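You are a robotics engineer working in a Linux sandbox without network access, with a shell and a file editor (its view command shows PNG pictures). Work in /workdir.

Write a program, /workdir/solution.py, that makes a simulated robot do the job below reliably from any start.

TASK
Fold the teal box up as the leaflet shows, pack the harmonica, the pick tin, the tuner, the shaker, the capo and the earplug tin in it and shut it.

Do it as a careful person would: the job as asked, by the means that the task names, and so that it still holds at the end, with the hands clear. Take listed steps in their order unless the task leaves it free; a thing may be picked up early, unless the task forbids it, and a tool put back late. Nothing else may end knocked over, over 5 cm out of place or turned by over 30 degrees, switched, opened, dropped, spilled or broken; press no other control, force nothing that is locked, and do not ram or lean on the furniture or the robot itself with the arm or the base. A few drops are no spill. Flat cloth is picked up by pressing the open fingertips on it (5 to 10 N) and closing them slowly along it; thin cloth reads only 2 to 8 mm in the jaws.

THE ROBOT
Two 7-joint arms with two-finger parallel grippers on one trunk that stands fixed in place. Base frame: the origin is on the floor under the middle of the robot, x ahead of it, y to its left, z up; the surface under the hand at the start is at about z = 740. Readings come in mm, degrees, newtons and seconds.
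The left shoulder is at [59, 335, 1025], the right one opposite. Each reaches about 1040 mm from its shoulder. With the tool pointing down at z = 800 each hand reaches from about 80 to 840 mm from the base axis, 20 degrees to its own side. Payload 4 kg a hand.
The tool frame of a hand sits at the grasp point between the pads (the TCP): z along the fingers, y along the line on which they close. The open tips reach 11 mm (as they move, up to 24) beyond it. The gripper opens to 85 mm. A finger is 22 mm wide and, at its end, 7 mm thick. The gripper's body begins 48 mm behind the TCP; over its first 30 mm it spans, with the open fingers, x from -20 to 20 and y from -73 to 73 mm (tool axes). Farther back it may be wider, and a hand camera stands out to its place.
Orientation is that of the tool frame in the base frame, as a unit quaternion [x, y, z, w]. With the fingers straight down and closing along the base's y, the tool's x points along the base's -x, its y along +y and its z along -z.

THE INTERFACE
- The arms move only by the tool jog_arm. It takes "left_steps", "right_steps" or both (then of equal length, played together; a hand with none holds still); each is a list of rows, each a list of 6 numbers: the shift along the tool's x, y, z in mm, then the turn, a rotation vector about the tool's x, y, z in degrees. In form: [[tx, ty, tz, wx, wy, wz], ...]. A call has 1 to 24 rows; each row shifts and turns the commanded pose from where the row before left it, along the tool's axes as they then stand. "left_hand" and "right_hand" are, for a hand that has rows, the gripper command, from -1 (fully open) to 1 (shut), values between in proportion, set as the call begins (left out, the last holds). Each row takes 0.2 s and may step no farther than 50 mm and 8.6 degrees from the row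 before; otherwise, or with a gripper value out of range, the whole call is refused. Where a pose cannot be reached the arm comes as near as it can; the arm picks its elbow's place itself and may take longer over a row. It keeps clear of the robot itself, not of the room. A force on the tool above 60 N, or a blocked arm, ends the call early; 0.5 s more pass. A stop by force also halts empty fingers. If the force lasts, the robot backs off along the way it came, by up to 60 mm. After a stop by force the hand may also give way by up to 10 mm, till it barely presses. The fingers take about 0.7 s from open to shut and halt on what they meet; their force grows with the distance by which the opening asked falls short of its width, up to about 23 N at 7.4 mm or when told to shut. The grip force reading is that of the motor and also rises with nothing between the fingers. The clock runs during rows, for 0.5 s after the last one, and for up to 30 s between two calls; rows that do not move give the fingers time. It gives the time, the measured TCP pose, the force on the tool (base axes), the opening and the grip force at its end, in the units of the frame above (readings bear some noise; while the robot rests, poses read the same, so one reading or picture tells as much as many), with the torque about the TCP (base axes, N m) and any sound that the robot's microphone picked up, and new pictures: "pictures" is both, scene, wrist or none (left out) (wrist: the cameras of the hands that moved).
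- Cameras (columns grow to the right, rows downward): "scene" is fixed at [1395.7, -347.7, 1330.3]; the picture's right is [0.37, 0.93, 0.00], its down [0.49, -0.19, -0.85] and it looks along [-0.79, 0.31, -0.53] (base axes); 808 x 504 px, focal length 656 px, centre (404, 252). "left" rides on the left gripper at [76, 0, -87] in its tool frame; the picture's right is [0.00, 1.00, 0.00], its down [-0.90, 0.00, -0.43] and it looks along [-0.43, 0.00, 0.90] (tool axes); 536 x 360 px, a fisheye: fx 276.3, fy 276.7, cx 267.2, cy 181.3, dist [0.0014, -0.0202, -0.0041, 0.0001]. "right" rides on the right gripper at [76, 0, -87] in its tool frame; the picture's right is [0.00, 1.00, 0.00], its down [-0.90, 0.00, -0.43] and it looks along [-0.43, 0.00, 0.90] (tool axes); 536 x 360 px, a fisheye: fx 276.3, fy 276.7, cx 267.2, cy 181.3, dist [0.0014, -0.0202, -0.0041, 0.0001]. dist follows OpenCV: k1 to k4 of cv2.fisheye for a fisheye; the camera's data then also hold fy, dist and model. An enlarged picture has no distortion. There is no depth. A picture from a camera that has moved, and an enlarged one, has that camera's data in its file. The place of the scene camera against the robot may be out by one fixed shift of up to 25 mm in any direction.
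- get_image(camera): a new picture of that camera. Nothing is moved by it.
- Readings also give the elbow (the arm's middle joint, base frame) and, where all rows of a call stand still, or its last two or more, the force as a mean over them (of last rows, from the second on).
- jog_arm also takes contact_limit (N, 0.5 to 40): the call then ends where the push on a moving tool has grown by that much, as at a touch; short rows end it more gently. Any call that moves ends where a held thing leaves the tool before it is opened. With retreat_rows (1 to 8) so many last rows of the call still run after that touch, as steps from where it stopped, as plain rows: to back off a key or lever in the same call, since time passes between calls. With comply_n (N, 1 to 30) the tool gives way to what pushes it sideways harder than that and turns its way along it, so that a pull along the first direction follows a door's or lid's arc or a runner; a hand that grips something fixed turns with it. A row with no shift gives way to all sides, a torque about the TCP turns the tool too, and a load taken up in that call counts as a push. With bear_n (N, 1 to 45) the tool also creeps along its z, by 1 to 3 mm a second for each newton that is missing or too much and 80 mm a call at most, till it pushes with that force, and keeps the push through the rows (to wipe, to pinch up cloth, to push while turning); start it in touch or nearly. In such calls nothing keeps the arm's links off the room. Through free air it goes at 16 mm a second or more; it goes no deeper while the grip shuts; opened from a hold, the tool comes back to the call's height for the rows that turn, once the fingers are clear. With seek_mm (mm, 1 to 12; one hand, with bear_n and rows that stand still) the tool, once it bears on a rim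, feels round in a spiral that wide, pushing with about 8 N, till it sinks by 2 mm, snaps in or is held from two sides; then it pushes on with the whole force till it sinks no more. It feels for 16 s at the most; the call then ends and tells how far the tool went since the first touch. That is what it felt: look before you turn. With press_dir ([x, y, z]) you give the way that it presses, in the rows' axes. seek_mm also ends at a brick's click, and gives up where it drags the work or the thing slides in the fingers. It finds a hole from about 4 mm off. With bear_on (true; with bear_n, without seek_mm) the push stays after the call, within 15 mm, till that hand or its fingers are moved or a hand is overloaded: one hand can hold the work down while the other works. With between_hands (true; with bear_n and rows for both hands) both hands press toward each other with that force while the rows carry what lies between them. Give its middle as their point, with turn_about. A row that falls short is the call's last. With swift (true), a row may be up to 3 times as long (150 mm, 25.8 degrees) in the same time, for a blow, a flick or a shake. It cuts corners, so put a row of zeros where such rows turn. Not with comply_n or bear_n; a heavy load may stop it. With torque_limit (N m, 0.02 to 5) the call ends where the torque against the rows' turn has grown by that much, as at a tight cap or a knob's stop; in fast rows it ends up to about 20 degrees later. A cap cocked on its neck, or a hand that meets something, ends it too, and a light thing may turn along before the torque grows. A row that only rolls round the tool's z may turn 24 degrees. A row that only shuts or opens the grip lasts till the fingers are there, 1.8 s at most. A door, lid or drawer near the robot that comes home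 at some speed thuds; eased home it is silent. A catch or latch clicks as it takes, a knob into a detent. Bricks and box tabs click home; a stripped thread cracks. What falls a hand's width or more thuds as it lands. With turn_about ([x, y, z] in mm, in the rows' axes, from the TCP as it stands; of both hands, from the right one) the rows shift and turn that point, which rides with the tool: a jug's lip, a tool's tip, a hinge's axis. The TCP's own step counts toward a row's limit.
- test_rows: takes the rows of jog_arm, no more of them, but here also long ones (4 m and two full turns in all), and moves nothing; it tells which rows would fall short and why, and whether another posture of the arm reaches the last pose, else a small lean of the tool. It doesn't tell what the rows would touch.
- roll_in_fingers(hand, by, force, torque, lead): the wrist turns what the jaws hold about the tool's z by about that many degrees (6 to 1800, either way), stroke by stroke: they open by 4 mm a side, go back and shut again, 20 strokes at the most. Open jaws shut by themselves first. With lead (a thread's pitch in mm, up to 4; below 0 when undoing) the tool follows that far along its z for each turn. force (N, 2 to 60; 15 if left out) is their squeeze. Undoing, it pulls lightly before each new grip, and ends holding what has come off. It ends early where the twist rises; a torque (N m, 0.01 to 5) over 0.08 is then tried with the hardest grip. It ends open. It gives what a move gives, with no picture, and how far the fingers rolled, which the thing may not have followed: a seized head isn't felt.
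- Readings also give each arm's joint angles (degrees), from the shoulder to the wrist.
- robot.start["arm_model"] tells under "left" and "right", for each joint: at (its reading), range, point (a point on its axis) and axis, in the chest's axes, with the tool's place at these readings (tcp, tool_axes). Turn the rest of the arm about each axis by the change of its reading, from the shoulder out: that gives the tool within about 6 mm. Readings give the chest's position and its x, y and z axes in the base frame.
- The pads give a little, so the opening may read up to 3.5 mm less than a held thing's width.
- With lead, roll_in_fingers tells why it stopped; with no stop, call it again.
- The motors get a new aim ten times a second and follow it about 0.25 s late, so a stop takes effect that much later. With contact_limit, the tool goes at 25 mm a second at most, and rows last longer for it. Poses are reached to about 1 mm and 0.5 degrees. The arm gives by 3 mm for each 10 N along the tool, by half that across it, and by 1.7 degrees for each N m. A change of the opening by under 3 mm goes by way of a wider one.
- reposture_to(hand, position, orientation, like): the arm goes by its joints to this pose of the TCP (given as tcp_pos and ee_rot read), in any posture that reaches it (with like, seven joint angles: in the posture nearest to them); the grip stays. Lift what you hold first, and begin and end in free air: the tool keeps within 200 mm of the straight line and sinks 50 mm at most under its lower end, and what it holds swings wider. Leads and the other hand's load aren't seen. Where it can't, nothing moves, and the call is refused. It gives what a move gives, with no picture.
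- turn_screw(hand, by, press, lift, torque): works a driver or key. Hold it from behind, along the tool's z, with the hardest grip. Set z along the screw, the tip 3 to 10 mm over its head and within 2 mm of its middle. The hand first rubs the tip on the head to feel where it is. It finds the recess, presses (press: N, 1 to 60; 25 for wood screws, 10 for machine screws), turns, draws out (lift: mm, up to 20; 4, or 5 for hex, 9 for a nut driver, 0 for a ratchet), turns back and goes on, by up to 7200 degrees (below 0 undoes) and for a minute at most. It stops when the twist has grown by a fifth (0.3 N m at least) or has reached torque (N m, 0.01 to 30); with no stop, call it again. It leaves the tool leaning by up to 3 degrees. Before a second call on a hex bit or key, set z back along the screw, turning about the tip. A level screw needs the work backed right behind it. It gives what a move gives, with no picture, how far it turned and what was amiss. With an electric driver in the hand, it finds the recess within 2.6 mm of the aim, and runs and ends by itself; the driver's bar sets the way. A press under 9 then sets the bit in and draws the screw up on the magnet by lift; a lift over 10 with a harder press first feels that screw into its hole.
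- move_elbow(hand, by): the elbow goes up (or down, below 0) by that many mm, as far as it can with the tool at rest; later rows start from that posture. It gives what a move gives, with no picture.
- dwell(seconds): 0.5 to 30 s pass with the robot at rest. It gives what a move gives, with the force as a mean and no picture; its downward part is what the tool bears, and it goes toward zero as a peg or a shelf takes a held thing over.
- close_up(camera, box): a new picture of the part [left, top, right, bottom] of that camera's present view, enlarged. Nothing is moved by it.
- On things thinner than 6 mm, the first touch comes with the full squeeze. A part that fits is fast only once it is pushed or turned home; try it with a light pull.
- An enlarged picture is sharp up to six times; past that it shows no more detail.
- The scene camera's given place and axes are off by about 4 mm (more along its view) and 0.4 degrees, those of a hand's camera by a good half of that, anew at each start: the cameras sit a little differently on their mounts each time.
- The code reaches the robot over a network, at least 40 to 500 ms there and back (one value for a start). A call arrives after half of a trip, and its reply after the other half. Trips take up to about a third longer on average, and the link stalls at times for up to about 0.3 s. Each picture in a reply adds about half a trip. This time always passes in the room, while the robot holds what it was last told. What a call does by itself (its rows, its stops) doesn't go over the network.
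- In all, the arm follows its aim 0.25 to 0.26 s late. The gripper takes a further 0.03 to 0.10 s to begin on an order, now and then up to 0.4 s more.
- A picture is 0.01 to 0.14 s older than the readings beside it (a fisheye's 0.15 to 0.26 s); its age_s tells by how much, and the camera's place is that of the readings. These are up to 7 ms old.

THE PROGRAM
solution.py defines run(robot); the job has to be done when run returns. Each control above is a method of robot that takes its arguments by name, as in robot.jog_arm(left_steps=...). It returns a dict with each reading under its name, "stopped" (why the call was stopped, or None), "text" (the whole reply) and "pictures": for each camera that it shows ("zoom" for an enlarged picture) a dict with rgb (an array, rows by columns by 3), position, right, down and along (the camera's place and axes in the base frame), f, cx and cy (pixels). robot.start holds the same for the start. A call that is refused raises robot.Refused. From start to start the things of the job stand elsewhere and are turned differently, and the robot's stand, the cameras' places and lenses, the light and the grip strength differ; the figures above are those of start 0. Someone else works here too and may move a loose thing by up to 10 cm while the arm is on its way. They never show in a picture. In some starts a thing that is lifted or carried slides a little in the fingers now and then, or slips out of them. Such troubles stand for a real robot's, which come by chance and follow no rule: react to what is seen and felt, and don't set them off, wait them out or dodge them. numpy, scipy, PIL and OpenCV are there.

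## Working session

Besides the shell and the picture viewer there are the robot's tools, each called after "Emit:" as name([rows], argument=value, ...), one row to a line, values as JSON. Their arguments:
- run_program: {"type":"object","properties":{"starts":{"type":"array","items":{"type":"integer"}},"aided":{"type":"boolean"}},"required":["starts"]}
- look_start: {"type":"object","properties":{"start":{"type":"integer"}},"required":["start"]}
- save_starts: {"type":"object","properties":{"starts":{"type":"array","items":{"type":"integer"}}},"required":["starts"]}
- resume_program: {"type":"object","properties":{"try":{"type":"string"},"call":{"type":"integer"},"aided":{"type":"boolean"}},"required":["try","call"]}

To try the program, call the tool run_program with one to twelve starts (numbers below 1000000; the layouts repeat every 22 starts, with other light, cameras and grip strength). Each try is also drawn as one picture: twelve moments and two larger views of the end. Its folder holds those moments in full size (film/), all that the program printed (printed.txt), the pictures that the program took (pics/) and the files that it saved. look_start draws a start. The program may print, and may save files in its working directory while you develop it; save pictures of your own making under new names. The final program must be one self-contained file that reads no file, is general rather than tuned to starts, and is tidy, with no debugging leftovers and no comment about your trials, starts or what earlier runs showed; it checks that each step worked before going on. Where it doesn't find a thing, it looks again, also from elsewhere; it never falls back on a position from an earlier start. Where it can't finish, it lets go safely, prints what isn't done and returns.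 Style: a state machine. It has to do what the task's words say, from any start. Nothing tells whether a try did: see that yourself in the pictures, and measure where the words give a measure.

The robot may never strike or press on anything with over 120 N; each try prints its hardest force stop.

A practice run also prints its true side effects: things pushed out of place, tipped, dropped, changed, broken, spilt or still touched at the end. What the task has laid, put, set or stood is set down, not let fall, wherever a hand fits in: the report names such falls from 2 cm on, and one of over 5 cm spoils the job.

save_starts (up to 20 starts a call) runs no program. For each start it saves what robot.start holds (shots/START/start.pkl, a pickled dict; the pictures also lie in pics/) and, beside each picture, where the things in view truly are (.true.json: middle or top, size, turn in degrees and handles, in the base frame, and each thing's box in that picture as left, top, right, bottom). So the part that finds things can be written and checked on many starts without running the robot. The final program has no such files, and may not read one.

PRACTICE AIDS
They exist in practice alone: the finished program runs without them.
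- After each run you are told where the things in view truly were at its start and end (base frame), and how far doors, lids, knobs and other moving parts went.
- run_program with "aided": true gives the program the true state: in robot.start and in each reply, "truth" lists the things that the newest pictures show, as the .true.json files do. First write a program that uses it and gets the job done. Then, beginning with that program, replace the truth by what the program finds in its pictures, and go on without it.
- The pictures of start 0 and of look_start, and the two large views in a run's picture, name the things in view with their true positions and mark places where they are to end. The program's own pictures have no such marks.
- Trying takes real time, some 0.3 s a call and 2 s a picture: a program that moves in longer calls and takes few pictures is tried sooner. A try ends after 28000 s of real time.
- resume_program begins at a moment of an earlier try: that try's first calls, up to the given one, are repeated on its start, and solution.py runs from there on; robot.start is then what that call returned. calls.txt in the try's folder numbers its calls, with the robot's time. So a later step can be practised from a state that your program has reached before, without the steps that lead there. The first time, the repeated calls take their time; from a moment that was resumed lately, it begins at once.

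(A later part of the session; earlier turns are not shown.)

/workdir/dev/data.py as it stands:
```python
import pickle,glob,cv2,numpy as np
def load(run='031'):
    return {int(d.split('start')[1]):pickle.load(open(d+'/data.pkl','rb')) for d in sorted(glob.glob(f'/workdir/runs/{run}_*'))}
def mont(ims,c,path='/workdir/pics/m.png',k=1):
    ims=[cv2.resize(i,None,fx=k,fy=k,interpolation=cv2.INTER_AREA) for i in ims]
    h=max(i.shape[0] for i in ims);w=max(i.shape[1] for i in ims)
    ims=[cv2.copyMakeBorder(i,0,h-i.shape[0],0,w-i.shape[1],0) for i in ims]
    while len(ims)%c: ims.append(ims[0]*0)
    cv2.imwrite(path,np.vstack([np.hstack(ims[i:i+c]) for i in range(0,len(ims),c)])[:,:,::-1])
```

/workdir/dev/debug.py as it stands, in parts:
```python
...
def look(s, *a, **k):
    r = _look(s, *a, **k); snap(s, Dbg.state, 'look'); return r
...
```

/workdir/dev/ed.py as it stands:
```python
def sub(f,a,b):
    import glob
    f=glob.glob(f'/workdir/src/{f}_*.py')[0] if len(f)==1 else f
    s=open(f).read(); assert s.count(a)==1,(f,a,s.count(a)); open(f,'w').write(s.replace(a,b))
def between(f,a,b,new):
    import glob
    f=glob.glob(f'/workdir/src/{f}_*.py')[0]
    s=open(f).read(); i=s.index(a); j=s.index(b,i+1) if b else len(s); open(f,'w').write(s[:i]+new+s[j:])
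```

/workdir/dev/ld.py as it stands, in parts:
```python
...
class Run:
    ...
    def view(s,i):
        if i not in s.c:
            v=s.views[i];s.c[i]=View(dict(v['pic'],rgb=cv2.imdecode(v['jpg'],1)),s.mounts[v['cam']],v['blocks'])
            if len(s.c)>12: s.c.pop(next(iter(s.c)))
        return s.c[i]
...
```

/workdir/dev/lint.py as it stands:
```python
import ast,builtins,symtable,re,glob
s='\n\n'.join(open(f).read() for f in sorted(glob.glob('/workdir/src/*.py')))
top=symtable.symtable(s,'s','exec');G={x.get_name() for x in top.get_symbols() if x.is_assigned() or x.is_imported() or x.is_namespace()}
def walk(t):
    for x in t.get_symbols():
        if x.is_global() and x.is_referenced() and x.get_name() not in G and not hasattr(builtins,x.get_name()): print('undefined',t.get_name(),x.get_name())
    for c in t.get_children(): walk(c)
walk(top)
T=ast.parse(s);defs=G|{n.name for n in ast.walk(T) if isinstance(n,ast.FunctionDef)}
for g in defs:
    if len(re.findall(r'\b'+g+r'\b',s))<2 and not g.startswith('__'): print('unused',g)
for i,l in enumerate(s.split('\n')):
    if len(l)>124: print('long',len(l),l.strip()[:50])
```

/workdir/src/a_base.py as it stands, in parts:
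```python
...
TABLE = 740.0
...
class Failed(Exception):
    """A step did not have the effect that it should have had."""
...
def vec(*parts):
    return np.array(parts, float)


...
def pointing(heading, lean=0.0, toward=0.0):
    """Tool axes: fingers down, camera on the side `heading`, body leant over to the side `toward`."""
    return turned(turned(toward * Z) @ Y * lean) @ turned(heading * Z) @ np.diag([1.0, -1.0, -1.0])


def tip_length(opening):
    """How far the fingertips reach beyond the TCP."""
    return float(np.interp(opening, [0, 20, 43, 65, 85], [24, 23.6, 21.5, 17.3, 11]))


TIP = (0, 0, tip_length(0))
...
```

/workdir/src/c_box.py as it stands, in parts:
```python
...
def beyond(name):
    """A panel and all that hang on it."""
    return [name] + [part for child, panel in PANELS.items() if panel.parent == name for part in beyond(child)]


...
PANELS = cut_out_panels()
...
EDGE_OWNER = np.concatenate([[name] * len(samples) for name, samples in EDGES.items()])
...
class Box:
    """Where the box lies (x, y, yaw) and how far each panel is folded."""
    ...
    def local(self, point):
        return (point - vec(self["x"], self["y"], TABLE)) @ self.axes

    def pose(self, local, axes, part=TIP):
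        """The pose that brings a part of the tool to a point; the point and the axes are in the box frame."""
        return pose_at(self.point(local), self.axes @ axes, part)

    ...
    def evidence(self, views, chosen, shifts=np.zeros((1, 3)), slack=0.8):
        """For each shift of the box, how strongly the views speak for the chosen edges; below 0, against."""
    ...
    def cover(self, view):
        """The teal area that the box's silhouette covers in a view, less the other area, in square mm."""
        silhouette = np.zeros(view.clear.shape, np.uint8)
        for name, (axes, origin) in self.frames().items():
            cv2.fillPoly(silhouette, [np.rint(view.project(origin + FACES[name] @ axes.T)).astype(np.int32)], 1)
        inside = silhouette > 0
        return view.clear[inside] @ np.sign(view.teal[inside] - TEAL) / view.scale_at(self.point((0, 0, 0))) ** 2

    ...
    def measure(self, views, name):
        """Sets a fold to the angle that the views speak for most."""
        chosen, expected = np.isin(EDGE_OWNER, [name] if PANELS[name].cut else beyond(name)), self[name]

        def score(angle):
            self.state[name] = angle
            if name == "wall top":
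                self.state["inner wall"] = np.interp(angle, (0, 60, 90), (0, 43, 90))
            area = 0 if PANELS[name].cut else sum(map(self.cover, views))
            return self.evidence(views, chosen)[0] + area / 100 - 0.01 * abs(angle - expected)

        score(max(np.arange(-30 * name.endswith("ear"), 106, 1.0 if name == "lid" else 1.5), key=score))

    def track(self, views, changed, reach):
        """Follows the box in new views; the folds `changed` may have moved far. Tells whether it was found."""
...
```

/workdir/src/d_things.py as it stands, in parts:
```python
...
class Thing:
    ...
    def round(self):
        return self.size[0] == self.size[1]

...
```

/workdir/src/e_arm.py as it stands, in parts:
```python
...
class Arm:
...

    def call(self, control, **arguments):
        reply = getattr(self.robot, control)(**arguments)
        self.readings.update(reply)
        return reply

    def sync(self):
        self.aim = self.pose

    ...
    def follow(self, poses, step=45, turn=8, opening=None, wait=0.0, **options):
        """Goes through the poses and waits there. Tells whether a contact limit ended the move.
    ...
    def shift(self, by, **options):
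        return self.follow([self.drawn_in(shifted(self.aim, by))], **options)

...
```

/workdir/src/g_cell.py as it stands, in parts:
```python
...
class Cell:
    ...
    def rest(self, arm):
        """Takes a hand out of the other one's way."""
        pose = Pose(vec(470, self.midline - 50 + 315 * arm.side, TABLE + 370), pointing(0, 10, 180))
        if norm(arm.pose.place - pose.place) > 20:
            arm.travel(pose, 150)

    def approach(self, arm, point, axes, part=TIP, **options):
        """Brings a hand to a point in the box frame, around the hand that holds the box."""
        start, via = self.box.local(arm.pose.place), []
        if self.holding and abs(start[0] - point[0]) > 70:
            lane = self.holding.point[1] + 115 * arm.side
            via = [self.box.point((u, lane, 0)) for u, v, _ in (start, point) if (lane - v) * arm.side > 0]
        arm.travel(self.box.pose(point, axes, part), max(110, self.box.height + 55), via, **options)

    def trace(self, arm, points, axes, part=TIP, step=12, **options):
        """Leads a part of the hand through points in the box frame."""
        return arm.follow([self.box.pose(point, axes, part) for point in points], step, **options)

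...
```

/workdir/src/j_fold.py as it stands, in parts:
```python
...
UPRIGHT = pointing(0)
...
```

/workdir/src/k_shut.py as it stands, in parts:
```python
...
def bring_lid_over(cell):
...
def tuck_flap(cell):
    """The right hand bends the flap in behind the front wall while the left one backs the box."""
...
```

```bash
cd /workdir && cat src/j_fold.py src/k_shut.py src/l_machine.py; cat dev/t7.py dev/t10.py
```

```text
# ---------------------------------------------------------------- folding

UPRIGHT = pointing(0)
CROSSWISE = pointing(-90)
HOLD_FOR_SIDES = Hold("left", vec(0, 45, CARD), pointing(0, 22, 90), 35, -145)
HOLD_FOR_BACK_EARS = Hold("right", vec(0, -35, CARD), pointing(0, 22, -90), 30, 155)
HOLD_FOR_FRONT = Hold("left", vec(0, 25, CARD), pointing(90, 20, 90), 35, -165)
HOLD_FOR_FLAPS = Hold("right", vec(0, 175, CARD), pointing(0, 35, -90), 35, 285)
RAISED = 17                     # from this angle on, a fingertip fits under a panel


def centre(cell):
    """Slides the flat blank under both hands to where they reach all of it."""
    grips = {cell.left: ((0, 200, 7), pointing(0, 10, 90)), cell.right: ((0, -40, 7), pointing(0, 10, -90))}
    for attempt in range(7):
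        make_room(cell)
        for arm in sorted(cell.arms, key=lambda arm: arm.pose.place[2]):
            arm.travel(shifted(cell.box.pose(*grips[arm]), 80 * Z), opening=0)
        cell.look(reach=48)
        start = vec(*cell.box.place)
        miss = cell.place - start
        if (abs(miss) < vec(7, 6, 2.5) * (1 + attempt / 4)).all():
            return
        if in_the_way(cell):
            continue
        miss *= min(1.15, 150 / (norm(miss[:2]) + 3.5 * abs(miss[2])))
        move_together({arm: [shifted(cell.box.pose(*grips[arm]), h * Z) for h in (45, 15, 3, 0)] for arm in grips})
        move_together({arm: [arm.aim] * 4 for arm in grips}, bear_n=8)
        count = int(np.clip((norm(miss[:2]) + 3.5 * abs(miss[2])) / 7, 6, MAX_ROWS))
        stages = [Box(*(start + (k + 1) / count * miss)) for k in range(count)]
        sunk = {arm: (arm.aim.place - cell.box.pose(*grips[arm]).place) * Z for arm in grips}
        move_together({arm: [shifted(box.pose(*grips[arm]), sunk[arm]) for box in stages] for arm in grips}, bear_n=8)
        move_together({arm: [shifted(arm.aim, h * Z) for h in (8, 20, 50, 85)] for arm in grips})
        cell.box = Box(*(start + 0.75 * miss))      # the fingers slip on the card
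    raise Failed("the blank does not follow the hands")


def crease(cell, hold, name, least, fold, *arguments):
    """Works on a crease until its panel stays up at `least` degrees or more."""
    for _ in range(3):
        if cell.box[name] < least:
            fold(cell, cell.hold(hold), *arguments)
            cell.look(*(beyond(name) if name.endswith("side") else [name]))
    if cell.box[name] < least:
        raise Failed(f"the {name} springs back to {cell.box[name]:.0f} degrees")


def lift_edge(cell, arm, hinge, outward, width, axes, force, stages=(15, 35, 55), run_up=0):
    """Raises a flat panel by friction: the fingers push its edge toward the crease and go up on an arc."""
    def ray(angle):
        c, s = cos_sin(angle)
        return cell.box.axes @ (c * outward + s * Z)

    beside = vec(*hinge, 4) + (width + 18) * outward
    cell.descend(arm, beside + run_up * outward, axes)
    cell.trace(arm, [beside], axes)
    arm.settle(cell.box.pose(beside, axes))
    if not arm.shift(-6 * Z, step=1, contact_limit=2):
        arm.shift(1.5 * Z)
    arm.press(force, -ray(0), [shifted(arm.aim, 0.3 * Z)], wait=1.0)
    for start, end in zip((0, *stages), stages):
        arc = [shifted(arm.aim, width * (ray(angle) - ray(start))) for angle in np.linspace(start, end, 7)[1:]]
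        arm.press(force, -ray((start + end) / 2), arc)
    arm.sync()
    arm.shift(0.8 * width * ray(0) + 8 * Z, step=12)
    arm.sync()


def fold_side(cell, arm, s):
    """Bends a side wall well past upright and keeps it there until the crease has set."""
    def arc(*angles):
        return [(s * (107.5 + 38 * c + 1.5 * n), -20, 1.5 + 38 * n - 1.5 * c) for c, n in map(cos_sin, angles)]

    if cell.box[SIDES[s] + " side"] < RAISED:
        lift_edge(cell, arm, (96.5 * s, 10), s * X, 47.2, UPRIGHT, 14)
        cell.look(SIDES[s] + " side")
    else:
        cell.descend(arm, (160 * s, 10, 8), UPRIGHT)
    cell.trace(arm, [(160 * s, 10, 8), (128 * s, -5, 12), *arc(90, 105, 120, 135, 145)], UPRIGHT)
    arm.settle(arm.aim)
    arm.follow([], wait=4.6)
    cell.trace(arm, [*arc(135, 115, 90), (130 * s, -20, 42), (130 * s, -20, 85)], UPRIGHT, wait=0.2)


def fold_ear(cell, arm, s, end):
    """Sweeps an ear round the corner of the box (end: -1 at the front, 1 at the back) until its crease has set."""
    def behind(angle, height, gap=0):
        c, n = cos_sin(angle)
        radius, offset = 44 - 2 * end, min(11 * abs(c) + 8.8 * n * (angle > 20) + 1.5, 14) + gap
        point = (s * (97.5 - radius * n + offset * c), end * (68.2 + radius * c + offset * n), height)
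        return point, pointing(0, 0 if gap else s * 4 * max(0, 1 - angle / 90))

    cell.descend(arm, *behind(0, 8, gap=24))
    arm.follow([cell.box.pose(*behind(angle, 8)) for angle in np.linspace(0, 156, 15)], 15, wait=3.2)
    way_back = [(140, 12), (120, 20), (100, 30), (80, 40), (65, 50), (60, 90)]
    arm.follow([cell.box.pose(*behind(*spot)) for spot in way_back], 20, wait=0.2)


def straighten_side(cell, arm, s):
    cell.descend(arm, (140 * s, -10, 30), UPRIGHT)
    cell.trace(arm, [(107 * s, -10, 30), (107 * s, -10, 30), (130 * s, -10, 30)], UPRIGHT, step=6)
    arm.shift(60 * Z, wait=0.2)


def sides(cell):
    for s, name in SIDES.items():
        crease(cell, HOLD_FOR_SIDES, name + " side", 70, fold_side, s)


def ears(cell):
    for s in (1, -1):
        crease(cell, HOLD_FOR_SIDES, SIDES[s] + " front ear", 78, fold_ear, s, -1)
    for s in (1, -1):
        crease(cell, HOLD_FOR_BACK_EARS, SIDES[s] + " back ear", 74, fold_ear, s, 1)


def roll_over(cell, arm):
    """Raises the front wall with one finger, rolls its inner half over the ears with the other, and pinches."""
    def straddle(v, w, lean, opening):
        return (0, v, w), pointing(0, lean, -90), (0, opening / 2, tip_length(opening))

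    cell.approach(arm, *straddle(-150, 90, 30, 46), opening=46)
    arm.settle(cell.box.pose(*straddle(-150, 32, 55, 46)), within=1.5)
    arm.follow([cell.box.pose(*straddle(v, w, 55, 46)) for v, w in ((-110, 32), (-74, 35))], 8)
    for stage in ((-75, 32, 38, 43), (-77, 29, 24, 39), (-77, 26, 16, 36), (-76, 20, 8, 34), (-74, 5, 0, 34)):
        if arm.follow([cell.box.pose(*straddle(*stage))], 4, 4, stage[3], contact_limit=28) or arm.force[2] > 38:
            raise Failed("the front wall jams as it is rolled over")
    arm.follow([cell.box.pose(*straddle(-74, 5, 0, 24))], 4, opening=24)
    cell.trace(arm, [(0, -65, 5)], UPRIGHT, step=1, opening=0, wait=1.4)
    if arm.opening > 13:
        cell.trace(arm, [(0, -70, 7)], UPRIGHT, step=1, wait=2.0)
    if not 5 < arm.opening < 13:
        raise Failed(f"the rolled front wall is {arm.opening:.0f} mm thick")


def seat_tabs(cell):
    """The right hand leans aside and keeps the rolled wall together, while the left one presses on its top."""
    left, right, axes = cell.left, cell.right, pointing(80, 22, 180)
    cell.trace(right, [(0, -68, 8)], UPRIGHT, step=2, opening=16)
    cell.trace(right, [(25, -67.5, 11)], pointing(0, 15, 0), step=6)
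    right.grip(5)
    cell.release()
    cell.trace(left, [(-50, 25, 75), (-50, -67, 70)], axes, step=25)
    left.settle(cell.box.pose((-50, -67, 61), axes), within=1.5)
    left.press(40, left.plumb(), wait=2.0, bear_on=True)
    right.grip(30)
    left.sync()
    height = cell.box.local(left.aim.place + left.aim.axes @ TIP)[2]
    left.shift(-30 * left.plumb(), step=8)
    right.shift(70 * Z)
    cell.approach(left, (-40, 150, 110), pointing(60, 15, 120))
    cell.approach(right, (0, -100, 110), UPRIGHT)
    if not 45 < height < 52.5:
        raise Failed(f"the front wall's top stays {height:.0f} mm high")


def front_wall(cell):
    box = cell.box
    arm = cell.hold(HOLD_FOR_FRONT)
    for s, name in SIDES.items():
        if box[name + " side"] < 82:
            straighten_side(cell, arm, s)
    if box["front wall"] < RAISED and box["wall top"] + box["inner wall"] < 45:
        lift_edge(cell, arm, (0, -120), -Y, 49, CROSSWISE, 16)
        cell.trace(arm, [(0, -185, 8), (0, -150, 10), (0, -128, 28), (0, -107, 30)], CROSSWISE, step=8)
        cell.trace(arm, [(0, -125, 35), (0, -165, 35), (0, -165, 85)], CROSSWISE, wait=0.2)
        cell.look("front wall", "wall top")
        if box["wall top"] + box["inner wall"] < 45:
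            raise Failed("the inner wall did not come up")
    if box["front wall"] < RAISED:
        lift_edge(cell, arm, (0, -71.5), -Y, 50, CROSSWISE, 16, run_up=25)
        arm.shift(40 * Z, wait=0.2)
        cell.look("front wall")
        if box["front wall"] < RAISED:
            raise Failed("the front wall did not come up")
    if box["front wall"] < 80:
        roll_over(cell, arm)
    else:
        cell.approach(arm, (0, -68, 70), UPRIGHT, opening=30)
        cell.trace(arm, [(0, -68, 8)], UPRIGHT, contact_limit=10)
    seat_tabs(cell)
    box.state.update(dict.fromkeys(TRAY, 90.0))
    cell.look("front wall")
    if box["front wall"] < 82:
        raise Failed("the front wall's tabs are not home")
    box.state.update(dict.fromkeys(TRAY, 90.0))
    box.locked = True


def fold_wing(cell, arm, s):
    """Presses a wing flat on the lid for as long as leaves it leaning in a little."""
    axes, again = pointing(0, 10 - 10 * s, 180), cell.box[SIDES[s] + " wing"] > 70
    if cell.box[SIDES[s] + " wing"] < RAISED:
        lift_edge(cell, arm, (91.9 * s, 192), s * X, 38.8, UPRIGHT, 13, (20, 50))
    else:
        cell.descend(arm, (145 * s, 192, 7), UPRIGHT)
    cell.trace(arm, [(145 * s, 192, 7), (122 * s, 192, 8), (102 * s, 192, 22)], UPRIGHT, step=15)
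    v = 205 + 5 * s
    cell.trace(arm, [(84 * s, v, 24), (70 * s, v, 18), (68 * s, v, 5)], axes, step=25, wait=2.0 if again else 3.0 - 0.6 * s)
    cell.trace(arm, [(72 * s, v, 25), (92 * s, v, 32), (112 * s, v, 32), (112 * s, v, 85)], axes, step=18, wait=0.2)


def fold_flap(cell, arm):
    """Bends the flap only to upright, so that it keeps the spring that later holds the lid shut."""
    if cell.box["flap"] < RAISED:
        lift_edge(cell, arm, (0, 251.6), Y, 38.4, CROSSWISE, 15, (20, 50))
    else:
        cell.descend(arm, (0, 304, 7), CROSSWISE)
    cell.trace(arm, [(0, 304, 7), (0, 282, 8), (0, 262, 22), (0, 255, 24)], CROSSWISE, wait=1.6)
    cell.trace(arm, [(0, 290, 24), (0, 290, 85)], CROSSWISE, step=20, wait=0.2)


def lid_flaps(cell):
    for s, name in SIDES.items():
        crease(cell, HOLD_FOR_BACK_EARS, name + " back ear", 74, fold_ear, s, 1)
    crease(cell, HOLD_FOR_FLAPS, "near wing", 88, fold_wing, -1)
    crease(cell, HOLD_FOR_FLAPS, "flap", 40, fold_flap)
    crease(cell, HOLD_FOR_FLAPS, "far wing", 88, fold_wing, 1)
# ---------------------------------------------------------------- shutting

HOLD_FOR_LID = Hold("right", vec(0, -75, 50), pointing(-90, 28, -90), 22, 240)
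# The fingertip's way (v, w, lean) behind the lid: it raises the lid, slides down to the back wall,
# where a push turns that wall rather than the lid, and then takes both over the box.
RAISE_LID = [(228, 54, 28), (207, 81, 28), (183, 100, 28), (163, 107, 30), (139, 100, 33), (122.5, 20, 35)]
RAISE_BACK_WALL = [(119, 37, 33), (114.5, 53, 31), (101.5, 69.5, 29), (85, 79, 28), (63, 83.5, 28), (31.5, 80.5, 28),
                   (23, 78.5, 30)]


def ray(angle):
    return vec(0, *cos_sin(angle))


def behind_lid(box, v, w, lean):
    return box.pose((0, v, w), pointing(90, lean, 90), LEADING_EDGE)


def around_flap(box, slope, bend):
    """The open hand with one fingertip on the flap and one on the lid, for a slope of the lid and bend of the flap."""
    tip = vec(0, 71.5, 2) + 47.1 * ray(88) + 133 * ray(slope) + 25 * ray(slope + bend) + 1.5 * ray(slope + bend - 90)
    c, s = cos_sin(bend)
    lean = np.degrees(np.arcsin((25 * s + 1.5 - 1.5 * c) / 45)) - 180 + slope
    return box.pose(tip, pointing(0, lean, -90), (0, 22.5, tip_length(45)))


def loosen_lid(cell, arm):
    """Lifts the flat lid by its flap, so that it stays high enough for the fingers to get behind it."""
    axes, part, hinge = pointing(0, 15, 90), (0, 4.5, TIP[2]), vec(0, 118.6, 2)
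    cell.descend(arm, (0, 286, 15), axes, part)
    arm.settle(arm.aim)
    cell.trace(arm, [(0, 252, 15)], axes, part, 8)
    cell.trace(arm, [hinge + 134.5 * ray(angle) for angle in np.linspace(12, 72, 9)], axes, part, 20, wait=0.8)
    way_back = [hinge + radius * ray(angle) for radius, angle in ((137, 58), (142, 45), (165, 35), (175, 35), (200, 43))]
    cell.trace(arm, way_back, axes, part, 20, wait=0.2)


def bring_lid_over(cell):
    box = cell.box
    if box["back wall"] < RAISED:
        crease(cell, HOLD_FOR_LID, "lid", 22, loosen_lid)
    arm = cell.hold(HOLD_FOR_LID)
    cell.approach(arm, (0, 265, 140), pointing(90))
    arm.follow([behind_lid(box, 256, 48, 5), behind_lid(box, 233, 48, 28)], 20)
    arm.follow([behind_lid(box, *spot) for spot in RAISE_LID], 12, 5)
    arm.follow([behind_lid(box, *spot) for spot in RAISE_BACK_WALL], 7)
    cell.right.sync()
    cell.right.shift(box.axes @ vec(-4, -8, 18), step=6)
    cell.holding = None
    cell.trace(cell.right, [(0, -120, 110)], HOLD_FOR_LID.axes, step=30)
    arm.follow([behind_lid(box, 20.5, 77, 32)], 3, 5)
    cell.trace(cell.right, [(0, -110, 150)], pointing(0, 10, -90), step=45, opening=45, wait=0.2)
    box.state.update({"back wall": 90.0, "lid": 64.0, "near back ear": 90.0, "far back ear": 90.0})
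    cell.look("lid")
    if not 143 < box.lid_slope < 165:
        raise Failed("the lid did not come over the box")


def tuck_flap(cell):
    """The right hand bends the flap in behind the front wall while the left one backs the box."""
    box, left, right = cell.box, cell.left, cell.right
    right.settle(shifted(around_flap(box, 155, 42), 25 * Z))
    right.follow([around_flap(box, 155, 42)], 8)
    left.follow([behind_lid(box, v, w, 25) for v, w in ((50, 95), (90, 70), (88, 38), (74, 38))], 15)
    right.follow([around_flap(box, 155, bend) for bend in range(50, 121, 10)], 4)
    right.follow([around_flap(box, *stage) for stage in ((160, 119), (164, 117), (167, 114))], 4)
    on_lid = (0, -22.5, tip_length(45))
    right.follow([box.pose((0, v, w), pointing(0, lean, -90), on_lid)
                  for v, w, lean in ((-28, 71, 18), (-34, 66, 8), (-36, 56, 0))], 4)
    cell.trace(right, [(0, -36, 49.5)], UPRIGHT, on_lid, 2, wait=2.0)
    left.shift(box.axes @ vec(0, 30, 10), step=8)
    right.shift(14 * Z, step=2)
    for arm in cell.arms:
        cell.approach(arm, (0, 170 * arm.side, 150), pointing(0, 15, 90 * arm.side))


def shut(cell):
    cell.look()
    bring_lid_over(cell)
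    tuck_flap(cell)
    cell.right.call("dwell", seconds=4)
    cell.box.state.update({"back wall": 89.0, "lid": 91.0, "flap": 90.0})
    cell.look("lid")
    if cell.box.lid_slope < 175:
        raise Failed("the lid does not stay shut")
# ---------------------------------------------------------------- the state machine

State = namedtuple("State", "work goal following recovery")
STATES = {
    "survey": State(survey, "find the box and the things", "make room", None),
    "make room": State(make_room, "move things out of the way", "centre", "look again"),
    "centre": State(centre, "slide the blank within reach", "sides", "clear again"),
    "sides": State(sides, "fold the sides up", "ears", "clear again"),
    "ears": State(ears, "fold the ears in", "front wall", "clear again"),
    "front wall": State(front_wall, "roll the front wall over the ears", "lid flaps", "clear again"),
    "lid flaps": State(lid_flaps, "fold the lid's wings and flap", "pack", "clear again"),
    "pack": State(pack, "pack the things", "shut", "look again"),
    "shut": State(shut, "shut the lid", "done", "look again"),
    "look again": State(look_again, "find the box and the things again", None, None),
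    "clear again": State(clear_again, "make room again", None, None),
}
ATTEMPTS = 5


def let_go(cell):
    for _ in range(2):
        try:
            return cell.let_go()
        except (Failed, cell.robot.Refused) as trouble:
            print(f"While letting go: {trouble}.")


def run_from(cell, state):
    """Runs the states in turn. A recovery state leads back to the state that failed."""
    pending, failures = state, Counter()
    while state != "done":
        try:
            STATES[state].work(cell)
            state = pending = STATES[state].following or pending
        except (Failed, cell.robot.Refused) as trouble:
            print(f"Trying to {STATES[state].goal}: {trouble}.")
            let_go(cell)
            failures[state] += 1
            if failures[state] == ATTEMPTS:
                break
            state = STATES[state].recovery or state
    return pending


def run(robot):
    state = run_from(Cell(robot), "survey")
    if state == "done":
        print("The box is folded, packed and shut.")
    while state != "done":
        print(f"Not done: {STATES[state].goal}.")
        state = STATES[state].following
from ld import *
# t7.py [wrist] [only=substr] RUNS : re-runs every logged look from its true-ish prior
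import time
from multiprocessing import Pool
cv2.setNumThreads(1)
A=[a for a in sys.argv[1:] if a[0].isdigit()];W='wrist' in sys.argv;O=([a[5:] for a in sys.argv if a.startswith('only=')]+[''])[0]
def short(n): return ''.join(w[0] for w in n.replace('wing','Wing').split()) if n in PANELS else n
def job(d):
    r=Run(d);out=[];sh=[]
    for L in r.looks:
        if 'again' in L['where']: break
        if O not in L['where'] or not L['args'][0] and O: continue
        box=Box(0,0,0);box.state=dict(L['before']);box.locked=L['locked'];ch=L['args'][0]
        T={k:v for k,v in L['truth'].items() if k in box.state}
        vs=[r.view(i) for i in L['views'] if not((W or r.name=='038_start76') and r.views[i]['cam']=='scene')]
        ok=box.track(vs,*L['args'])
        bad=[f"{short(k)}={box[k]:.0f}({v:.0f})" for k,v in T.items() if k not in('inner wall',) and abs(box[k]-v)>(2.2 if k not in PANELS else 5 if k in ch and k not in('wall top','front wall') else 16) and not(k=='lid' and 60<v<70 and box[k]<33)]
        if bad or not ok: out.append(f"{r.name[9:]} {L['n']} {L['where'][:14]} {[short(c) for c in ch][:1]} {'' if ok else 'LOST'} "+' '.join(bad))
    return '\n'.join(out)
for o in Pool(2).imap(job,[d for p in A for d in sorted(glob.glob(f'/workdir/runs/{p}*'))]):
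    if o: print(o,flush=True)
from ld import *
# t10.py RUN:call ... : draws the look's views with fitted edges, teal map below
ims=[]
for a in sys.argv[1:]:
    n,c=a.split(':');r=runs(n)[0];L=[L for L in r.looks if L['n']==int(c)][0];b=Box(0,0,0);b.state=dict(L['after'])
    vs=[r.view(i) for i in L['views'][-3:]];f=lambda im:cv2.resize(im,None,fx=min(420/im.shape[1],282/im.shape[0]),fy=min(420/im.shape[1],282/im.shape[0]),interpolation=cv2.INTER_AREA)
    ims+=[f(draw(v,b,1)) for v in vs]
    if len(sys.argv)<4: ims+=[f(np.dstack([np.uint8((v.teal*700).clip(0,255))]*2+[np.uint8(v.teal>TEAL)*255])) for v in vs]
mont(ims,3)
```

```bash
cd /workdir/dev && cat ld.py | head -70 && cat > t11.py <<'EOF'
from ld import *
# final looks: score terms over the lid angle
for d in sorted(glob.glob('/workdir/runs/038*'))+glob.glob('/workdir/runs/037*')+glob.glob('/workdir/runs/036_start44'):
    r=Run(d)
    Ls=[L for L in r.looks if L['before']['lid']==91.0 and L['before']['back wall']==89.0]
    if not Ls: continue
    L=Ls[0]
    box=Box(0,0,0);box.state=dict(L['before']);box.locked=True
    vs=[r.view(i) for i in L['views'] if not(r.name=='038_start76' and r.views[i]['cam']=='scene')]
    T=L['truth']
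    print(r.name,L['n'],'before err',[round(box[k]-T[k],1) for k in('x','y','yaw')],'after',[round(L['after'][k]-T[k],1) for k in('x','y','yaw')],'true',round(T['lid']),round(T['back wall']))
    A=np.arange(70,106,1.)
    C=[]
    for a in A:
        box.state['lid']=a;C.append([box.cover(v) for v in vs])
    C=np.array(C);print('   cover argmax',A[C.argmax(0)],A[C.sum(1).argmax()],np.round((C.sum(1)-C.sum(1).max())[::3]/100).astype(int))
EOF
python t11.py
```

```text
import sys,glob;sys.path.insert(0,'/workdir/dev')
from data import *
for f in sorted(glob.glob('/workdir/src/*.py')): exec(compile(open(f).read(),f,'exec'))
np.set_printoptions(suppress=True,precision=2,linewidth=200)
def mkview(d,mounts):
    tag,c,p,T,h=d
    bl=[b@h[0][1].T+h[0][0] for b in hand_blocks(h[1])[:4]] if h else []
    return View(p,mounts[c],bl)
def draw(v,box,k=2):
    im=cv2.resize(v.picture['rgb'],None,fx=k,fy=k);im[cv2.resize(v.clear,None,fx=k,fy=k)<.5]//=2
    e=box.edges();pts,px,_=box.rims(v,e);g,vis,t,a=box.find_rims(v,e,2)
    for p,gg,vv in zip(px,g,vis):
        if vv: cv2.circle(im,tuple(int(x) for x in (p+.5)*k),1,(255,255,0) if gg else (255,0,0),-1)
    return im
class Run:
    def __init__(s,d):
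        s.name=d.split('/')[-1];s.__dict__.update(pickle.load(open(d+'/dbg.pkl','rb')));s.c={}
    def view(s,i):
        if i not in s.c:
            v=s.views[i];s.c[i]=View(dict(v['pic'],rgb=cv2.imdecode(v['jpg'],1)),s.mounts[v['cam']],v['blocks'])
            if len(s.c)>12: s.c.pop(next(iter(s.c)))
        return s.c[i]
def runs(*pats): return [Run(d) for p in pats for d in sorted(glob.glob(f'/workdir/runs/{p}*')) if glob.glob(d+'/dbg.pkl')]
038_start68 543 before err [np.float64(-1.8), np.float64(5.3), np.float64(0.7)] after [np.float64(-0.6), np.float64(-0.3), np.float64(0.4)] true 93 87
   cover argmax [90. 84. 89.] 90.0 [-77 -61 -44 -28 -11  -1  -2   0   0   0   0   0]
038_start69 559 before err [np.float64(0.7), np.float64(5.8), np.float64(0.4)] after [np.float64(-0.2), np.float64(1.2), np.float64(0.3)] true 93 87
   cover argmax [89. 84. 88.] 85.0 [-73 -58 -43 -26 -10   0  -2  -2  -2  -2  -2  -2]
038_start70 528 before err [np.float64(-1.4), np.float64(8.4), np.float64(0.4)] after [np.float64(-1.1), np.float64(-0.2), np.float64(-0.4)] true 92 87
   cover argmax [98. 83. 89.] 83.0 [-69 -52 -36 -20  -3  -1  -4  -3  -3  -3  -3  -3]
038_start74 550 before err [np.float64(-1.3), np.float64(10.0), np.float64(0.3)] after [np.float64(-0.3), np.float64(0.2), np.float64(0.2)] true 92 87
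   cover argmax [99. 83. 88.] 99.0 [-68 -52 -36 -20  -3  -1  -2   0   0   0   0  -1]
038_start76 654 before err [np.float64(2.4), np.float64(8.6), np.float64(-2.9)] after [np.float64(-1.2), np.float64(10.5), np.float64(-0.2)] true 93 87
   cover argmax [84. 88.] 84.0 [-60 -47 -33 -19  -6  -2  -5  -5  -5  -5  -5  -5]
038_start77 554 before err [np.float64(-1.2), np.float64(7.6), np.float64(-0.1)] after [np.float64(-0.5), np.float64(-0.1), np.float64(-0.1)] true 93 87
   cover argmax [103.  83.  88.] 84.0 [-75 -57 -40 -22  -5   0  -1  -1  -1  -1  -1  -1]
038_start82 553 before err [np.float64(0.6), np.float64(5.0), np.float64(-0.1)] after [np.float64(-0.3), np.float64(0.1), np.float64(-0.2)] true 93 87
   cover argmax [70. 85. 88.] 85.0 [-68 -56 -42 -27 -13   0  -4  -4  -4  -4  -4  -4]
038_start87 519 before err [np.float64(-1.3), np.float64(9.9), np.float64(1.2)] after [np.float64(-0.4), np.float64(1.6), np.float64(0.5)] true 93 87
   cover argmax [90. 83. 89.] 83.0 [-71 -55 -38 -20  -3  -1  -2  -1  -1  -1  -1  -1]
037_start56 571 before err [np.float64(-0.1), np.float64(9.5), np.float64(-0.1)] after [np.float64(-0.3), np.float64(-1.9), np.float64(-0.6)] true 93 87
   cover argmax [100.  83.  88.] 83.0 [-67 -52 -36 -20  -4  -1  -5  -5  -5  -5  -5  -5]
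036_start44 599 before err [1.0, 3.0, 0.0] after [np.float64(0.4), np.float64(0.4), np.float64(0.2)] true 95 88
   cover argmax [89. 85. 89.] 86.0 [-84 -68 -51 -34 -17  -1  -1   0   0   0   0   0]
```

```bash
cd /workdir/dev && cat > t11.py <<'EOF'
from ld import *
# final looks: score terms over the lid angle
for d in sorted(glob.glob('/workdir/runs/038*'))+glob.glob('/workdir/runs/037*')+glob.glob('/workdir/runs/036_start44')+sorted(glob.glob('/workdir/runs/04[1-9]*')):
    r=Run(d)
    Ls=[L for L in r.looks if L['before']['lid']==91.0 and L['before']['back wall']==89.0]
    if not Ls: continue
    L=Ls[0]
    box=Box(0,0,0);box.state=dict(L['before']);box.locked=True
    vs=[r.view(i) for i in L['views'] if not(r.name=='038_start76' and r.views[i]['cam']=='scene')]
    T=L['truth']
    ok=box.track(vs,*L['args'])
    print(r.name,L['n'],ok,np.array([box[k]-T[k] for k in('x','y','yaw')]),'lid %.0f bw %.0f slope %.0f'%(box['lid'],box['back wall'],box.lid_slope),end=' ')
    A=np.arange(70,96,1.)
    C=[];box.state['back wall']=89;ch=np.isin(EDGE_OWNER,beyond('lid'));E=[]
    for a in A:
        box.state['lid']=a;C.append([box.cover(v) for v in vs]);E.append(box.evidence(vs,ch)[0])
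    C=np.array(C);print('cover',A[C.argmax(0)],A[C.sum(1).argmax()],np.round((C.sum(1)-C.sum(1).max())[::3]/100).astype(int),np.round(E[::3]).astype(int))
EOF
python t11.py
```

```text
038_start68 543 True [-0.57 -0.25  0.42] lid 98 bw 88 slope 186 cover [90. 86. 88.] 90.0 [-88 -73 -56 -40 -22  -5  -1   0   0] [-13 -16  -6  -4  -4  -2  -1   0   0]
038_start69 559 True [-0.11  1.22  0.34] lid 95 bw 91 slope 187 cover [89. 86. 88.] 86.0 [-81 -66 -50 -34 -19  -3  -2  -2  -2] [-4 -6 -3 -3 -6 -3 -1 -2  0]
038_start70 528 True [-1.16 -0.24 -0.41] lid 87 bw 89 slope 176 cover [89. 86. 88.] 86.0 [-85 -68 -52 -36 -19  -3  -2  -2  -2] [-16 -12  -5  -4  -3  -1   1   0   0]
038_start74 550 True [-0.31 -0.12  0.28] lid 91 bw 88 slope 179 cover [90. 86. 88.] 90.0 [-88 -71 -56 -39 -22  -6  -2   0   0] [-11 -16  -6  -4  -5  -2  -1   0   0]
038_start76 654 True [-1.15  0.64  0.03] lid 96 bw 90 slope 186 cover [86. 88.] 86.0 [-71 -58 -44 -30 -17  -4  -1  -1  -1] [-7  1 -2 -1 -1 -1 -1  0  0]
038_start77 554 True [-0.41 -0.01 -0.2 ] lid 104 bw 89 slope 193 cover [89. 86. 89.] 86.0 [-90 -73 -54 -37 -20  -3  -1  -1  -1] [-22 -15  -5  -1  -2  -1   1   0   0]
038_start82 553 True [-0.29  0.62 -0.25] lid 98 bw 89 slope 186 cover [70. 87. 89.] 87.0 [-73 -60 -47 -32 -18  -5  -1  -1  -1] [-12 -11  -4  -5  -4  -2  -2  -1  -1]
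038_start87 519 True [-0.43  1.6   0.5 ] lid 99 bw 90 slope 189 cover [90. 86. 89.] 90.0 [-88 -71 -53 -36 -19  -3  -1   0   0] [-11  -1  -5  -6  -3  -2  -1   0   0]
037_start56 571 True [-0.25 -1.73 -0.73] lid 88 bw 86 slope 175 cover [88. 87. 88.] 87.0 [-85 -70 -54 -38 -22  -7  -1  -1  -1] [-11  -6  -8  -5  -2  -1  -1  -1  -1]Traceback (most recent call last):
  File "/workdir/dev/t11.py", line 11, in <module>
    ok=box.track(vs,*L['args'])
TypeError: Box.track() missing 1 required positional argument: 'reach'
```

```bash
cd /workdir/dev && cat ed.py && python - <<'EOF'
from ed import *
sub('c','''        chosen, expected = np.isin(EDGE_OWNER, [name] if PANELS[name].cut else beyond(name)), self[name]
''','''        by_outline = name in ("front wall", "wall top", "lid")      # these have few cut edges or none
        chosen, expected = np.isin(EDGE_OWNER, beyond(name) if by_outline else [name]), self[name]
''')
sub('c','''area = 0 if PANELS[name].cut else sum(map(self.cover, views))''','''area = sum(map(self.cover, views)) if by_outline else 0''')
EOF
cat > t12.py <<'EOF'
from ld import *
from multiprocessing import Pool
cv2.setNumThreads(1)
def job(d):
    r=Run(d);o=r.name
    for L in r.looks:
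        if 'front wall' not in L['args'][0] or len(L['args'])<2: continue
        ch=L['args'][0]
        if len(ch)==2: ch=('wall top','front wall')
        box=Box(0,0,0);box.state=dict(L['before']);box.locked=L['locked']
        vs=[r.view(i) for i in L['views'] if not(('wrist' in sys.argv or r.name=='038_start76') and r.views[i]['cam']=='scene')]
        T=L['truth'];ok=box.track(vs,ch,L['args'][1])
        o+=f" | {L['n']} "+' '.join(f"{box[k]:.0f}({T.get(k,-1):.0f})" for k in('front wall','wall top','inner wall'))
        if len(ch)>2: break
    return o
for o in Pool(2).imap(job,[d for p in sys.argv[1:] for d in sorted(glob.glob(f'/workdir/runs/{p}*'))]): print(o)
EOF
time python t12.py 038; python t12.py 038 wrist
```

```text
def sub(f,a,b):
    import glob
    f=glob.glob(f'/workdir/src/{f}_*.py')[0] if len(f)==1 else f
    s=open(f).read(); assert s.count(a)==1,(f,a,s.count(a)); open(f,'w').write(s.replace(a,b))
def between(f,a,b,new):
    import glob
    f=glob.glob(f'/workdir/src/{f}_*.py')[0]
    s=open(f).read(); i=s.index(a); j=s.index(b,i+1) if b else len(s); open(f,'w').write(s[:i]+new+s[j:])
038_start67 | 208 0(8) 44(35) 28(32) | 223 39(37) 40(35) 25(32) | 245 50(46) 95(42) 95(61) | 260 46(46) 59(42) 42(61)
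038_start68 | 226 6(16) 42(46) 28(20) | 240 43(43) 41(46) 27(20) | 261 90(89) 90(88) 90(91)
038_start69 | 224 2(15) 39(38) 26(24) | 239 39(40) 38(38) 27(23) | 260 89(89) 90(88) 90(91)
038_start70 | 211 0(8) 41(43) 29(24) | 227 37(38) 41(43) 29(24) | 248 89(89) 94(86) 94(93)
038_start74 | 233 3(8) 37(38) 27(26) | 249 38(37) 38(38) 25(26) | 270 91(89) 90(86) 90(93)
038_start76 | 190 0(0) 0(0) 0(-0)
038_start77 | 226 2(8) 44(39) 26(28) | 242 39(39) 41(40) 27(28) | 264 90(89) 90(86) 90(93)
038_start79 | 209 0(13) 42(32) 29(32) | 225 42(41) 37(32) 26(32) | 249 46(45) 96(34) 96(66) | 264 42(45) 58(34) 42(66)
038_start82 | 227 0(11) 45(41) 31(25) | 243 40(40) 42(41) 28(25) | 264 90(89) 90(86) 90(93)
038_start87 | 207 0(13) 45(42) 31(23) | 223 42(41) 39(42) 25(23) | 245 91(89) 90(87) 90(92)
038_start67 | 208 0(8) 42(35) 29(32) | 223 37(37) 43(35) 26(32) | 245 53(46) 90(42) 90(61) | 260 44(46) 60(42) 43(61)
038_start68 | 226 0(16) 48(46) 34(20) | 240 45(43) 40(46) 27(20) | 261 92(89) 90(88) 90(91)
038_start69 | 224 0(15) 40(38) 28(24) | 239 39(40) 39(38) 26(23) | 260 90(89) 90(88) 90(91)
038_start70 | 211 0(8) 42(43) 29(24) | 227 38(38) 42(43) 28(24) | 248 91(89) 90(86) 90(93)
038_start74 | 233 0(8) 38(38) 27(26) | 249 35(37) 41(38) 28(26) | 270 92(89) 90(86) 90(93)
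038_start76 | 190 0(0) 0(0) 0(-0)
038_start77 | 226 0(8) 44(39) 30(28) | 242 42(39) 40(40) 27(28) | 264 92(89) 90(86) 90(93)
038_start79 | 209 2(13) 42(32) 29(32) | 225 40(41) 41(32) 26(32) | 249 53(45) 90(34) 90(66) | 264 42(45) 59(34) 42(66)
038_start82 | 227 0(11) 45(41) 32(25) | 243 40(40) 42(41) 27(25) | 264 92(89) 90(86) 90(93)
038_start87 | 207 0(13) 44(42) 31(23) | 223 44(41) 39(42) 24(23) | 245 92(89) 90(87) 90(92)
real	0m29.942s
user	0m54.380s
sys	0m0.327s
```

```bash
cd /workdir/dev && python - <<'EOF'
from ed import *
sub('j','cell.look("front wall", "wall top")','cell.look("wall top", "front wall")')
between('k','''    on_lid = (0, -22.5, tip_length(45))''',None,'''    right.follow([box.pose((0, v, w), pointing(0, lean, -90), ON_LID)
                  for v, w, lean in ((-28, 71, 18), (-34, 66, 8), (-36, 56, 0))], 4)


def press_lid(cell):
    """Presses the lid home, takes the hands away and sees whether it stays."""
    box, right = cell.box, cell.right
    cell.trace(right, [(0, -36, 49.5)], UPRIGHT, ON_LID, 2, wait=2.0)
    height = right.height_of(ON_LID)
    cell.left.shift(box.axes @ vec(0, 30, 10), step=8)
    right.shift(14 * Z, step=2)
    for arm in cell.arms:
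        cell.approach(arm, (0, 170 * arm.side, 150), pointing(0, 15, 90 * arm.side))
    right.call("dwell", seconds=4)
    box.state.update({"back wall": 89.0, "lid": 91.0, "flap": 90.0})
    cell.look("lid")
    if height > 54 or box.lid_slope < 171:
        raise Failed("the lid does not stay shut")


def shut(cell):
    cell.look()
    if cell.box.lid_slope < 165:
        bring_lid_over(cell)
        tuck_flap(cell)
    else:
        cell.rest(cell.left)
        cell.approach(cell.right, (0, -36, 85), UPRIGHT, ON_LID, opening=45)
    press_lid(cell)
''')
sub('k','''# The fingertip's way''','''ON_LID = (0, -22.5, tip_length(45))     # the fingertip of the half-open hand that rests on the lid
# The fingertip's way''')
sub('e','''    def call(self, control''','''    def height_of(self, part):
        """How high over the table a point of the tool is."""
        place, axes = self.pose
        return (place + axes @ part)[2] - TABLE

    def call(self, control''')
sub('j','''    left.sync()
    height = cell.box.local(left.aim.place + left.aim.axes @ TIP)[2]
''','''    height = left.height_of(TIP)
    left.sync()
''')
EOF
cd .. && python dev/lint.py; cat dev/debug.py; cat dev/st.sh; grep -n "49.5\|tuck_flap" runs/038_start68/log.txt | tail -12
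```

```text
# ================================================================ development hooks
import pickle, base64, sys, traceback, time, copy
np.set_printoptions(suppress=True, precision=1, linewidth=220)
class Dbg:
    n = 0; truth = {}; fresh = {}; views = []; looks = []; snaps = []; t = 0; fits = []
LOG = open('log.txt', 'w', buffering=1)
def log(*a): print(f'[{Dbg.n} {Dbg.t:.0f}s]', *a, file=LOG)
KNOWN = ('time', 'stops so far', 'left_', 'right_', 'chest', 'left joints allow', 'right joints allow')
def short(n): return ''.join(w[0] for w in n.replace('wing', 'Wing').split())
def tname(n): return n.replace('teal box ', '').replace('left', 'near').replace('right', 'far').replace('lid ', '')
def where():
    return '/'.join(dict.fromkeys(f'{f.name}' for f in traceback.extract_stack() if f.name not in ('<module>', 'run', 'run_from', 'w', 'g', 'call', 'follow', 'where', 'main') and f.filename == where.__code__.co_filename))
class Rob:
    def __init__(s, r): s.r = r; s.start = r.start; s.Refused = r.Refused
    def __getattr__(s, f):
        def g(**k):
            Dbg.n += 1
            r = getattr(s.r, f)(**k); Dbg.t = r.get('time', Dbg.t)
            for t in [t for t in r.get('truth') or [] if t['name'].startswith('teal box') or t['name'] in KINDS]: Dbg.truth[tname(t['name'])] = Dbg.fresh[tname(t['name'])] = t
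            if f not in ('get_image', 'close_up'):
                ex = [l for l in r['text'].split('\n') if not l.startswith(KNOWN) and 'as much as was asked' not in l]
                o = ''; c = getattr(Dbg, 'cell', None)
                for h in ('left', 'right'):
                    if h + '_steps' in k and c and c.box:
                        R = Rotation.from_quat(r[h + '_ee_rot']).as_matrix()
                        o += f" {h[0].upper()} tip {c.box.local(vec(*r[h + '_tcp_pos']) + 24 * R[:, 2])} F {vec(*r[h + '_contact_force']) @ c.box.axes} g {r[h + '_gripper_width']:.0f} e {vec(*r[h + '_elbow']).astype(int)}"
                log('  .', where(), ' '.join(o.split()), ('!! ' + ' / '.join(ex)[:300]) if ex else '')
                if PROBE and any(p in where() for p in PROBE.split(',')) and f == 'jog_arm':
                    Dbg.fresh = {}; c.scene_view()
                    log('    probe', f'v{len(Dbg.views) - 1}', ' '.join(f"{short(k)}={t['now']:.0f}" for k, t in sorted(Dbg.fresh.items()) if abs(t.get('now', 0)) > 2))
            return r
        return g
_init = View.__init__
def init(s, picture, mount, blocks):
    _init(s, picture, mount, blocks); s.id = len(Dbg.views)
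    cam = [c for c, m in Dbg.cell.mounts.items() if m is mount][0]
    Dbg.views.append(dict(n=Dbg.n, cam=cam, pic={k: v for k, v in picture.items() if k != 'rgb'}, blocks=blocks, truth=dict(Dbg.truth), where=where(),
                          jpg=cv2.imencode('.jpg', picture['rgb'], [cv2.IMWRITE_JPEG_QUALITY, 97, cv2.IMWRITE_JPEG_SAMPLING_FACTOR, cv2.IMWRITE_JPEG_SAMPLING_FACTOR_444])[1]))
View.__init__ = init
_bfit = Box.fit
def bfit(s, *a, **k):
    s.share = _bfit(s, *a, **k); return s.share
Box.fit = bfit
_track = Box.track
def track(s, views, *a):
    before = dict(s.state); t0 = time.process_time(); ok = _track(s, views, *a); T = {k: t['now'] for k, t in Dbg.fresh.items() if 'now' in t}
    if 'teal box' in Dbg.fresh:
        b = Dbg.fresh['teal box']; T.update(x=b['centre'][0], y=b['centre'][1], yaw=b['yaw'])
    Dbg.fresh = {}
    Dbg.looks.append(dict(views=[v.id for v in views], args=a, before=before, after=dict(s.state), truth=T, where=where(), n=Dbg.n, override=OVERRIDE, locked=s.locked))
    log('LOOK', where(), f'v{views[0].id}', [short(x) for x in a[0]][:3], ok, f"q {getattr(s, 'share', 0):.2f} {time.process_time() - t0:.1f}s", ' '.join(f"{short(k) if k in PANELS else k}={v:.0f}" + (f"({T[k]:.0f})" if k in T and abs(T[k] - v) > 1.6 else '') for k, v in s.state.items() if abs(v) > 2 or abs(T.get(k, 0)) > 2))
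    if OVERRIDE: s.state.update(T); return True
    return ok
Box.track = track
_tfit = Thing.fit
def tfit(s, views, *a):
    b = s.place.copy(); _tfit(s, views, *a); t = Dbg.truth.get(s.name); w = where()
    Dbg.fits.append(dict(name=s.name, before=b, after=s.place.copy(), size=s.size, foot=s.foot, score=s.score, views=[v.id for v in views], truth=t, where=w, args=a))
    if s.seen or 'find_thing' not in w:
        log(' fit', w.replace('/tfit', ''), f'v{views[-1].id}', s.name, s.place, f'{s.score:.2f}', f"err {s.place[:2] - t['centre'][:2]} {wrap(s.place[2] - t['yaw'], 180):.0f} z {t['foot_top_z']} tilt {t['tilt']}" if t else '')
    return s
Thing.fit = tfit
def snap(cell, name, *extra):
    d = dict(box=cell.box and dict(cell.box.state), table=cell.table and dict(cell.table.__dict__), place=cell.place, mounts=cell.mounts, packed=cell.packed,
             things={n: (t.place, t.size, t.foot) for n, t in cell.things.items()}, holding=[k for k, v in globals().items() if v is cell.holding and k.startswith('HOLD')], aims=[tuple(a.aim) for a in cell.arms])
    Dbg.snaps.append((Dbg.n, name, copy.deepcopy(d), *extra)); Dbg.state = name
_look = Cell.look
def look(s, *a, **k):
    r = _look(s, *a, **k); snap(s, Dbg.state, 'look'); return r
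Cell.look = look
def prep(cell): pass
def wrapped(name, work):
    def w(cell):
        snap(cell, name); log('STATE', name, cell.place)
        if name == STOP or Dbg.fails > MAXFAIL: raise SystemExit
        try: work(cell)
        except (Failed, cell.robot.Refused) as e: log('FAILED', name, e); Dbg.fails += 1; raise
    return w
Dbg.fails = 0
for k, v in STATES.items(): STATES[k] = v._replace(work=wrapped(k, v.work))
def run(robot):
    robot = Rob(robot); state = 'survey'
    extra = 'left_tcp_pos' not in robot.start
    if extra: robot.start = robot.dwell(seconds=.5)
    cell = Dbg.cell = Cell(robot)
    try:
        if RESUME:
            Dbg.n, state, d = pickle.loads(base64.b64decode(RESUME))
            Dbg.n += extra; cell.box = Box(0, 0, 0); cell.box.state = {k: d['box'][k] for k in cell.box.state}; cell.box.locked = cell.box['wall top'] > 80; cell.table = Table.__new__(Table); cell.table.__dict__ = d['table']
            cell.place, cell.mounts, cell.packed = d['place'], d['mounts'], d['packed']
            cell.things = {n: Thing(n, *t) for n, t in d['things'].items()}; cell.holding = globals()[d['holding'][0]] if d['holding'] else None
            for a, p in zip(cell.arms, d['aims']): a.aim = Pose(*p)
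            cell.scene = cell.view('scene'); Dbg.state = state; prep(cell)
        state = run_from(cell, state); log('END', state); print('END', state)
    except SystemExit: log('END stopped')
    except Exception: log('END crash', traceback.format_exc()); print(traceback.format_exc()[-600:])
    pickle.dump(dict(views=Dbg.views, looks=Dbg.looks, snaps=Dbg.snaps, mounts=cell.mounts, fits=Dbg.fits), open('dbg.pkl', 'wb'))
#!/bin/bash
for d in /workdir/runs/$1*; do echo "== $(basename $d): $(grep STATE $d/log.txt | sed -E 's/^\[([0-9]+) .*STATE ([a-z ]+) .*/\2@\1/; s/ N.*@/@/' | tr '\n' ',')"; grep "FAILED\|END\|!!" $d/log.txt | sed -E 's/ e \[[^]]*\]//g; s/; the commanded pose is now the measured one//; s/ +/ /g' | cut -c1-200; done
472:[528 834s]   . shut/tuck_flap L tip [-0.2 83.6 34.4] F [0. 0.1 0.4] g 0 e [ 330 189 1317] 
473:[529 836s]   . shut/tuck_flap R tip [ 0.2 -26.5 81.5] F [-0.5 -4.1 3.4] g 47 e [ 319 -253 1352] 
474:[530 838s]   . shut/tuck_flap R tip [ -0. -28.7 75.3] F [-0.9 -2.4 2.1] g 47 e [ 326 -272 1347] !! stopped in row 4 (right hand): the held thing left the tool; the commanded pose is now the measured one
475:[531 839s]   . shut/tuck_flap R tip [ 0.5 -31.9 63.8] F [-0.6 -2.4 1. ] g 47 e [ 337 -313 1339] !! stopped in row 5 (right hand): the held thing left the tool; the commanded pose is now the measured one
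476:[532 840s]   . shut/tuck_flap R tip [ 0.5 -31.8 59.3] F [ 0.3 -2. 1.1] g 46 e [ 346 -328 1334] !! stopped in row 1 (right hand): the held thing left the tool; the commanded pose is now the measured one
477:[533 841s]   . shut/tuck_flap R tip [ 0. -32.1 60. ] F [ 0.3 -3.5 1.1] g 45 e [ 341 -332 1331] 
478:[534 844s]   . shut/tuck_flap R tip [ -0.1 -58.1 54.3] F [-0.8 0. 1.2] g 45 e [ 325 -233 1339] 
479:[535 847s]   . shut/tuck_flap/trace R tip [ -0.1 -58.5 47.6] F [ 0.2 -0.6 1.4] g 45 e [ 332 -236 1334] 
480:[536 848s]   . shut/tuck_flap/shift L tip [ 0.3 118.2 44.5] F [0.4 0.3 0.2] g 0 e [ 328 209 1327] 
481:[537 850s]   . shut/tuck_flap/shift R tip [ -0.2 -58.4 61.2] F [-1.2 0.1 -0.5] g 45 e [ 324 -234 1340] 
482:[538 855s]   . shut/tuck_flap/approach/travel L tip [ 0.7 169.7 150.2] F [ 0.3 -0.4 -0.1] g 0 e [ 277 259 1378] 
483:[539 857s]   . shut/tuck_flap/approach/travel R tip [ 0.9 -169.6 150.3] F [0.4 0.2 0.5] g 45 e [ 284 -358 1381] 
```

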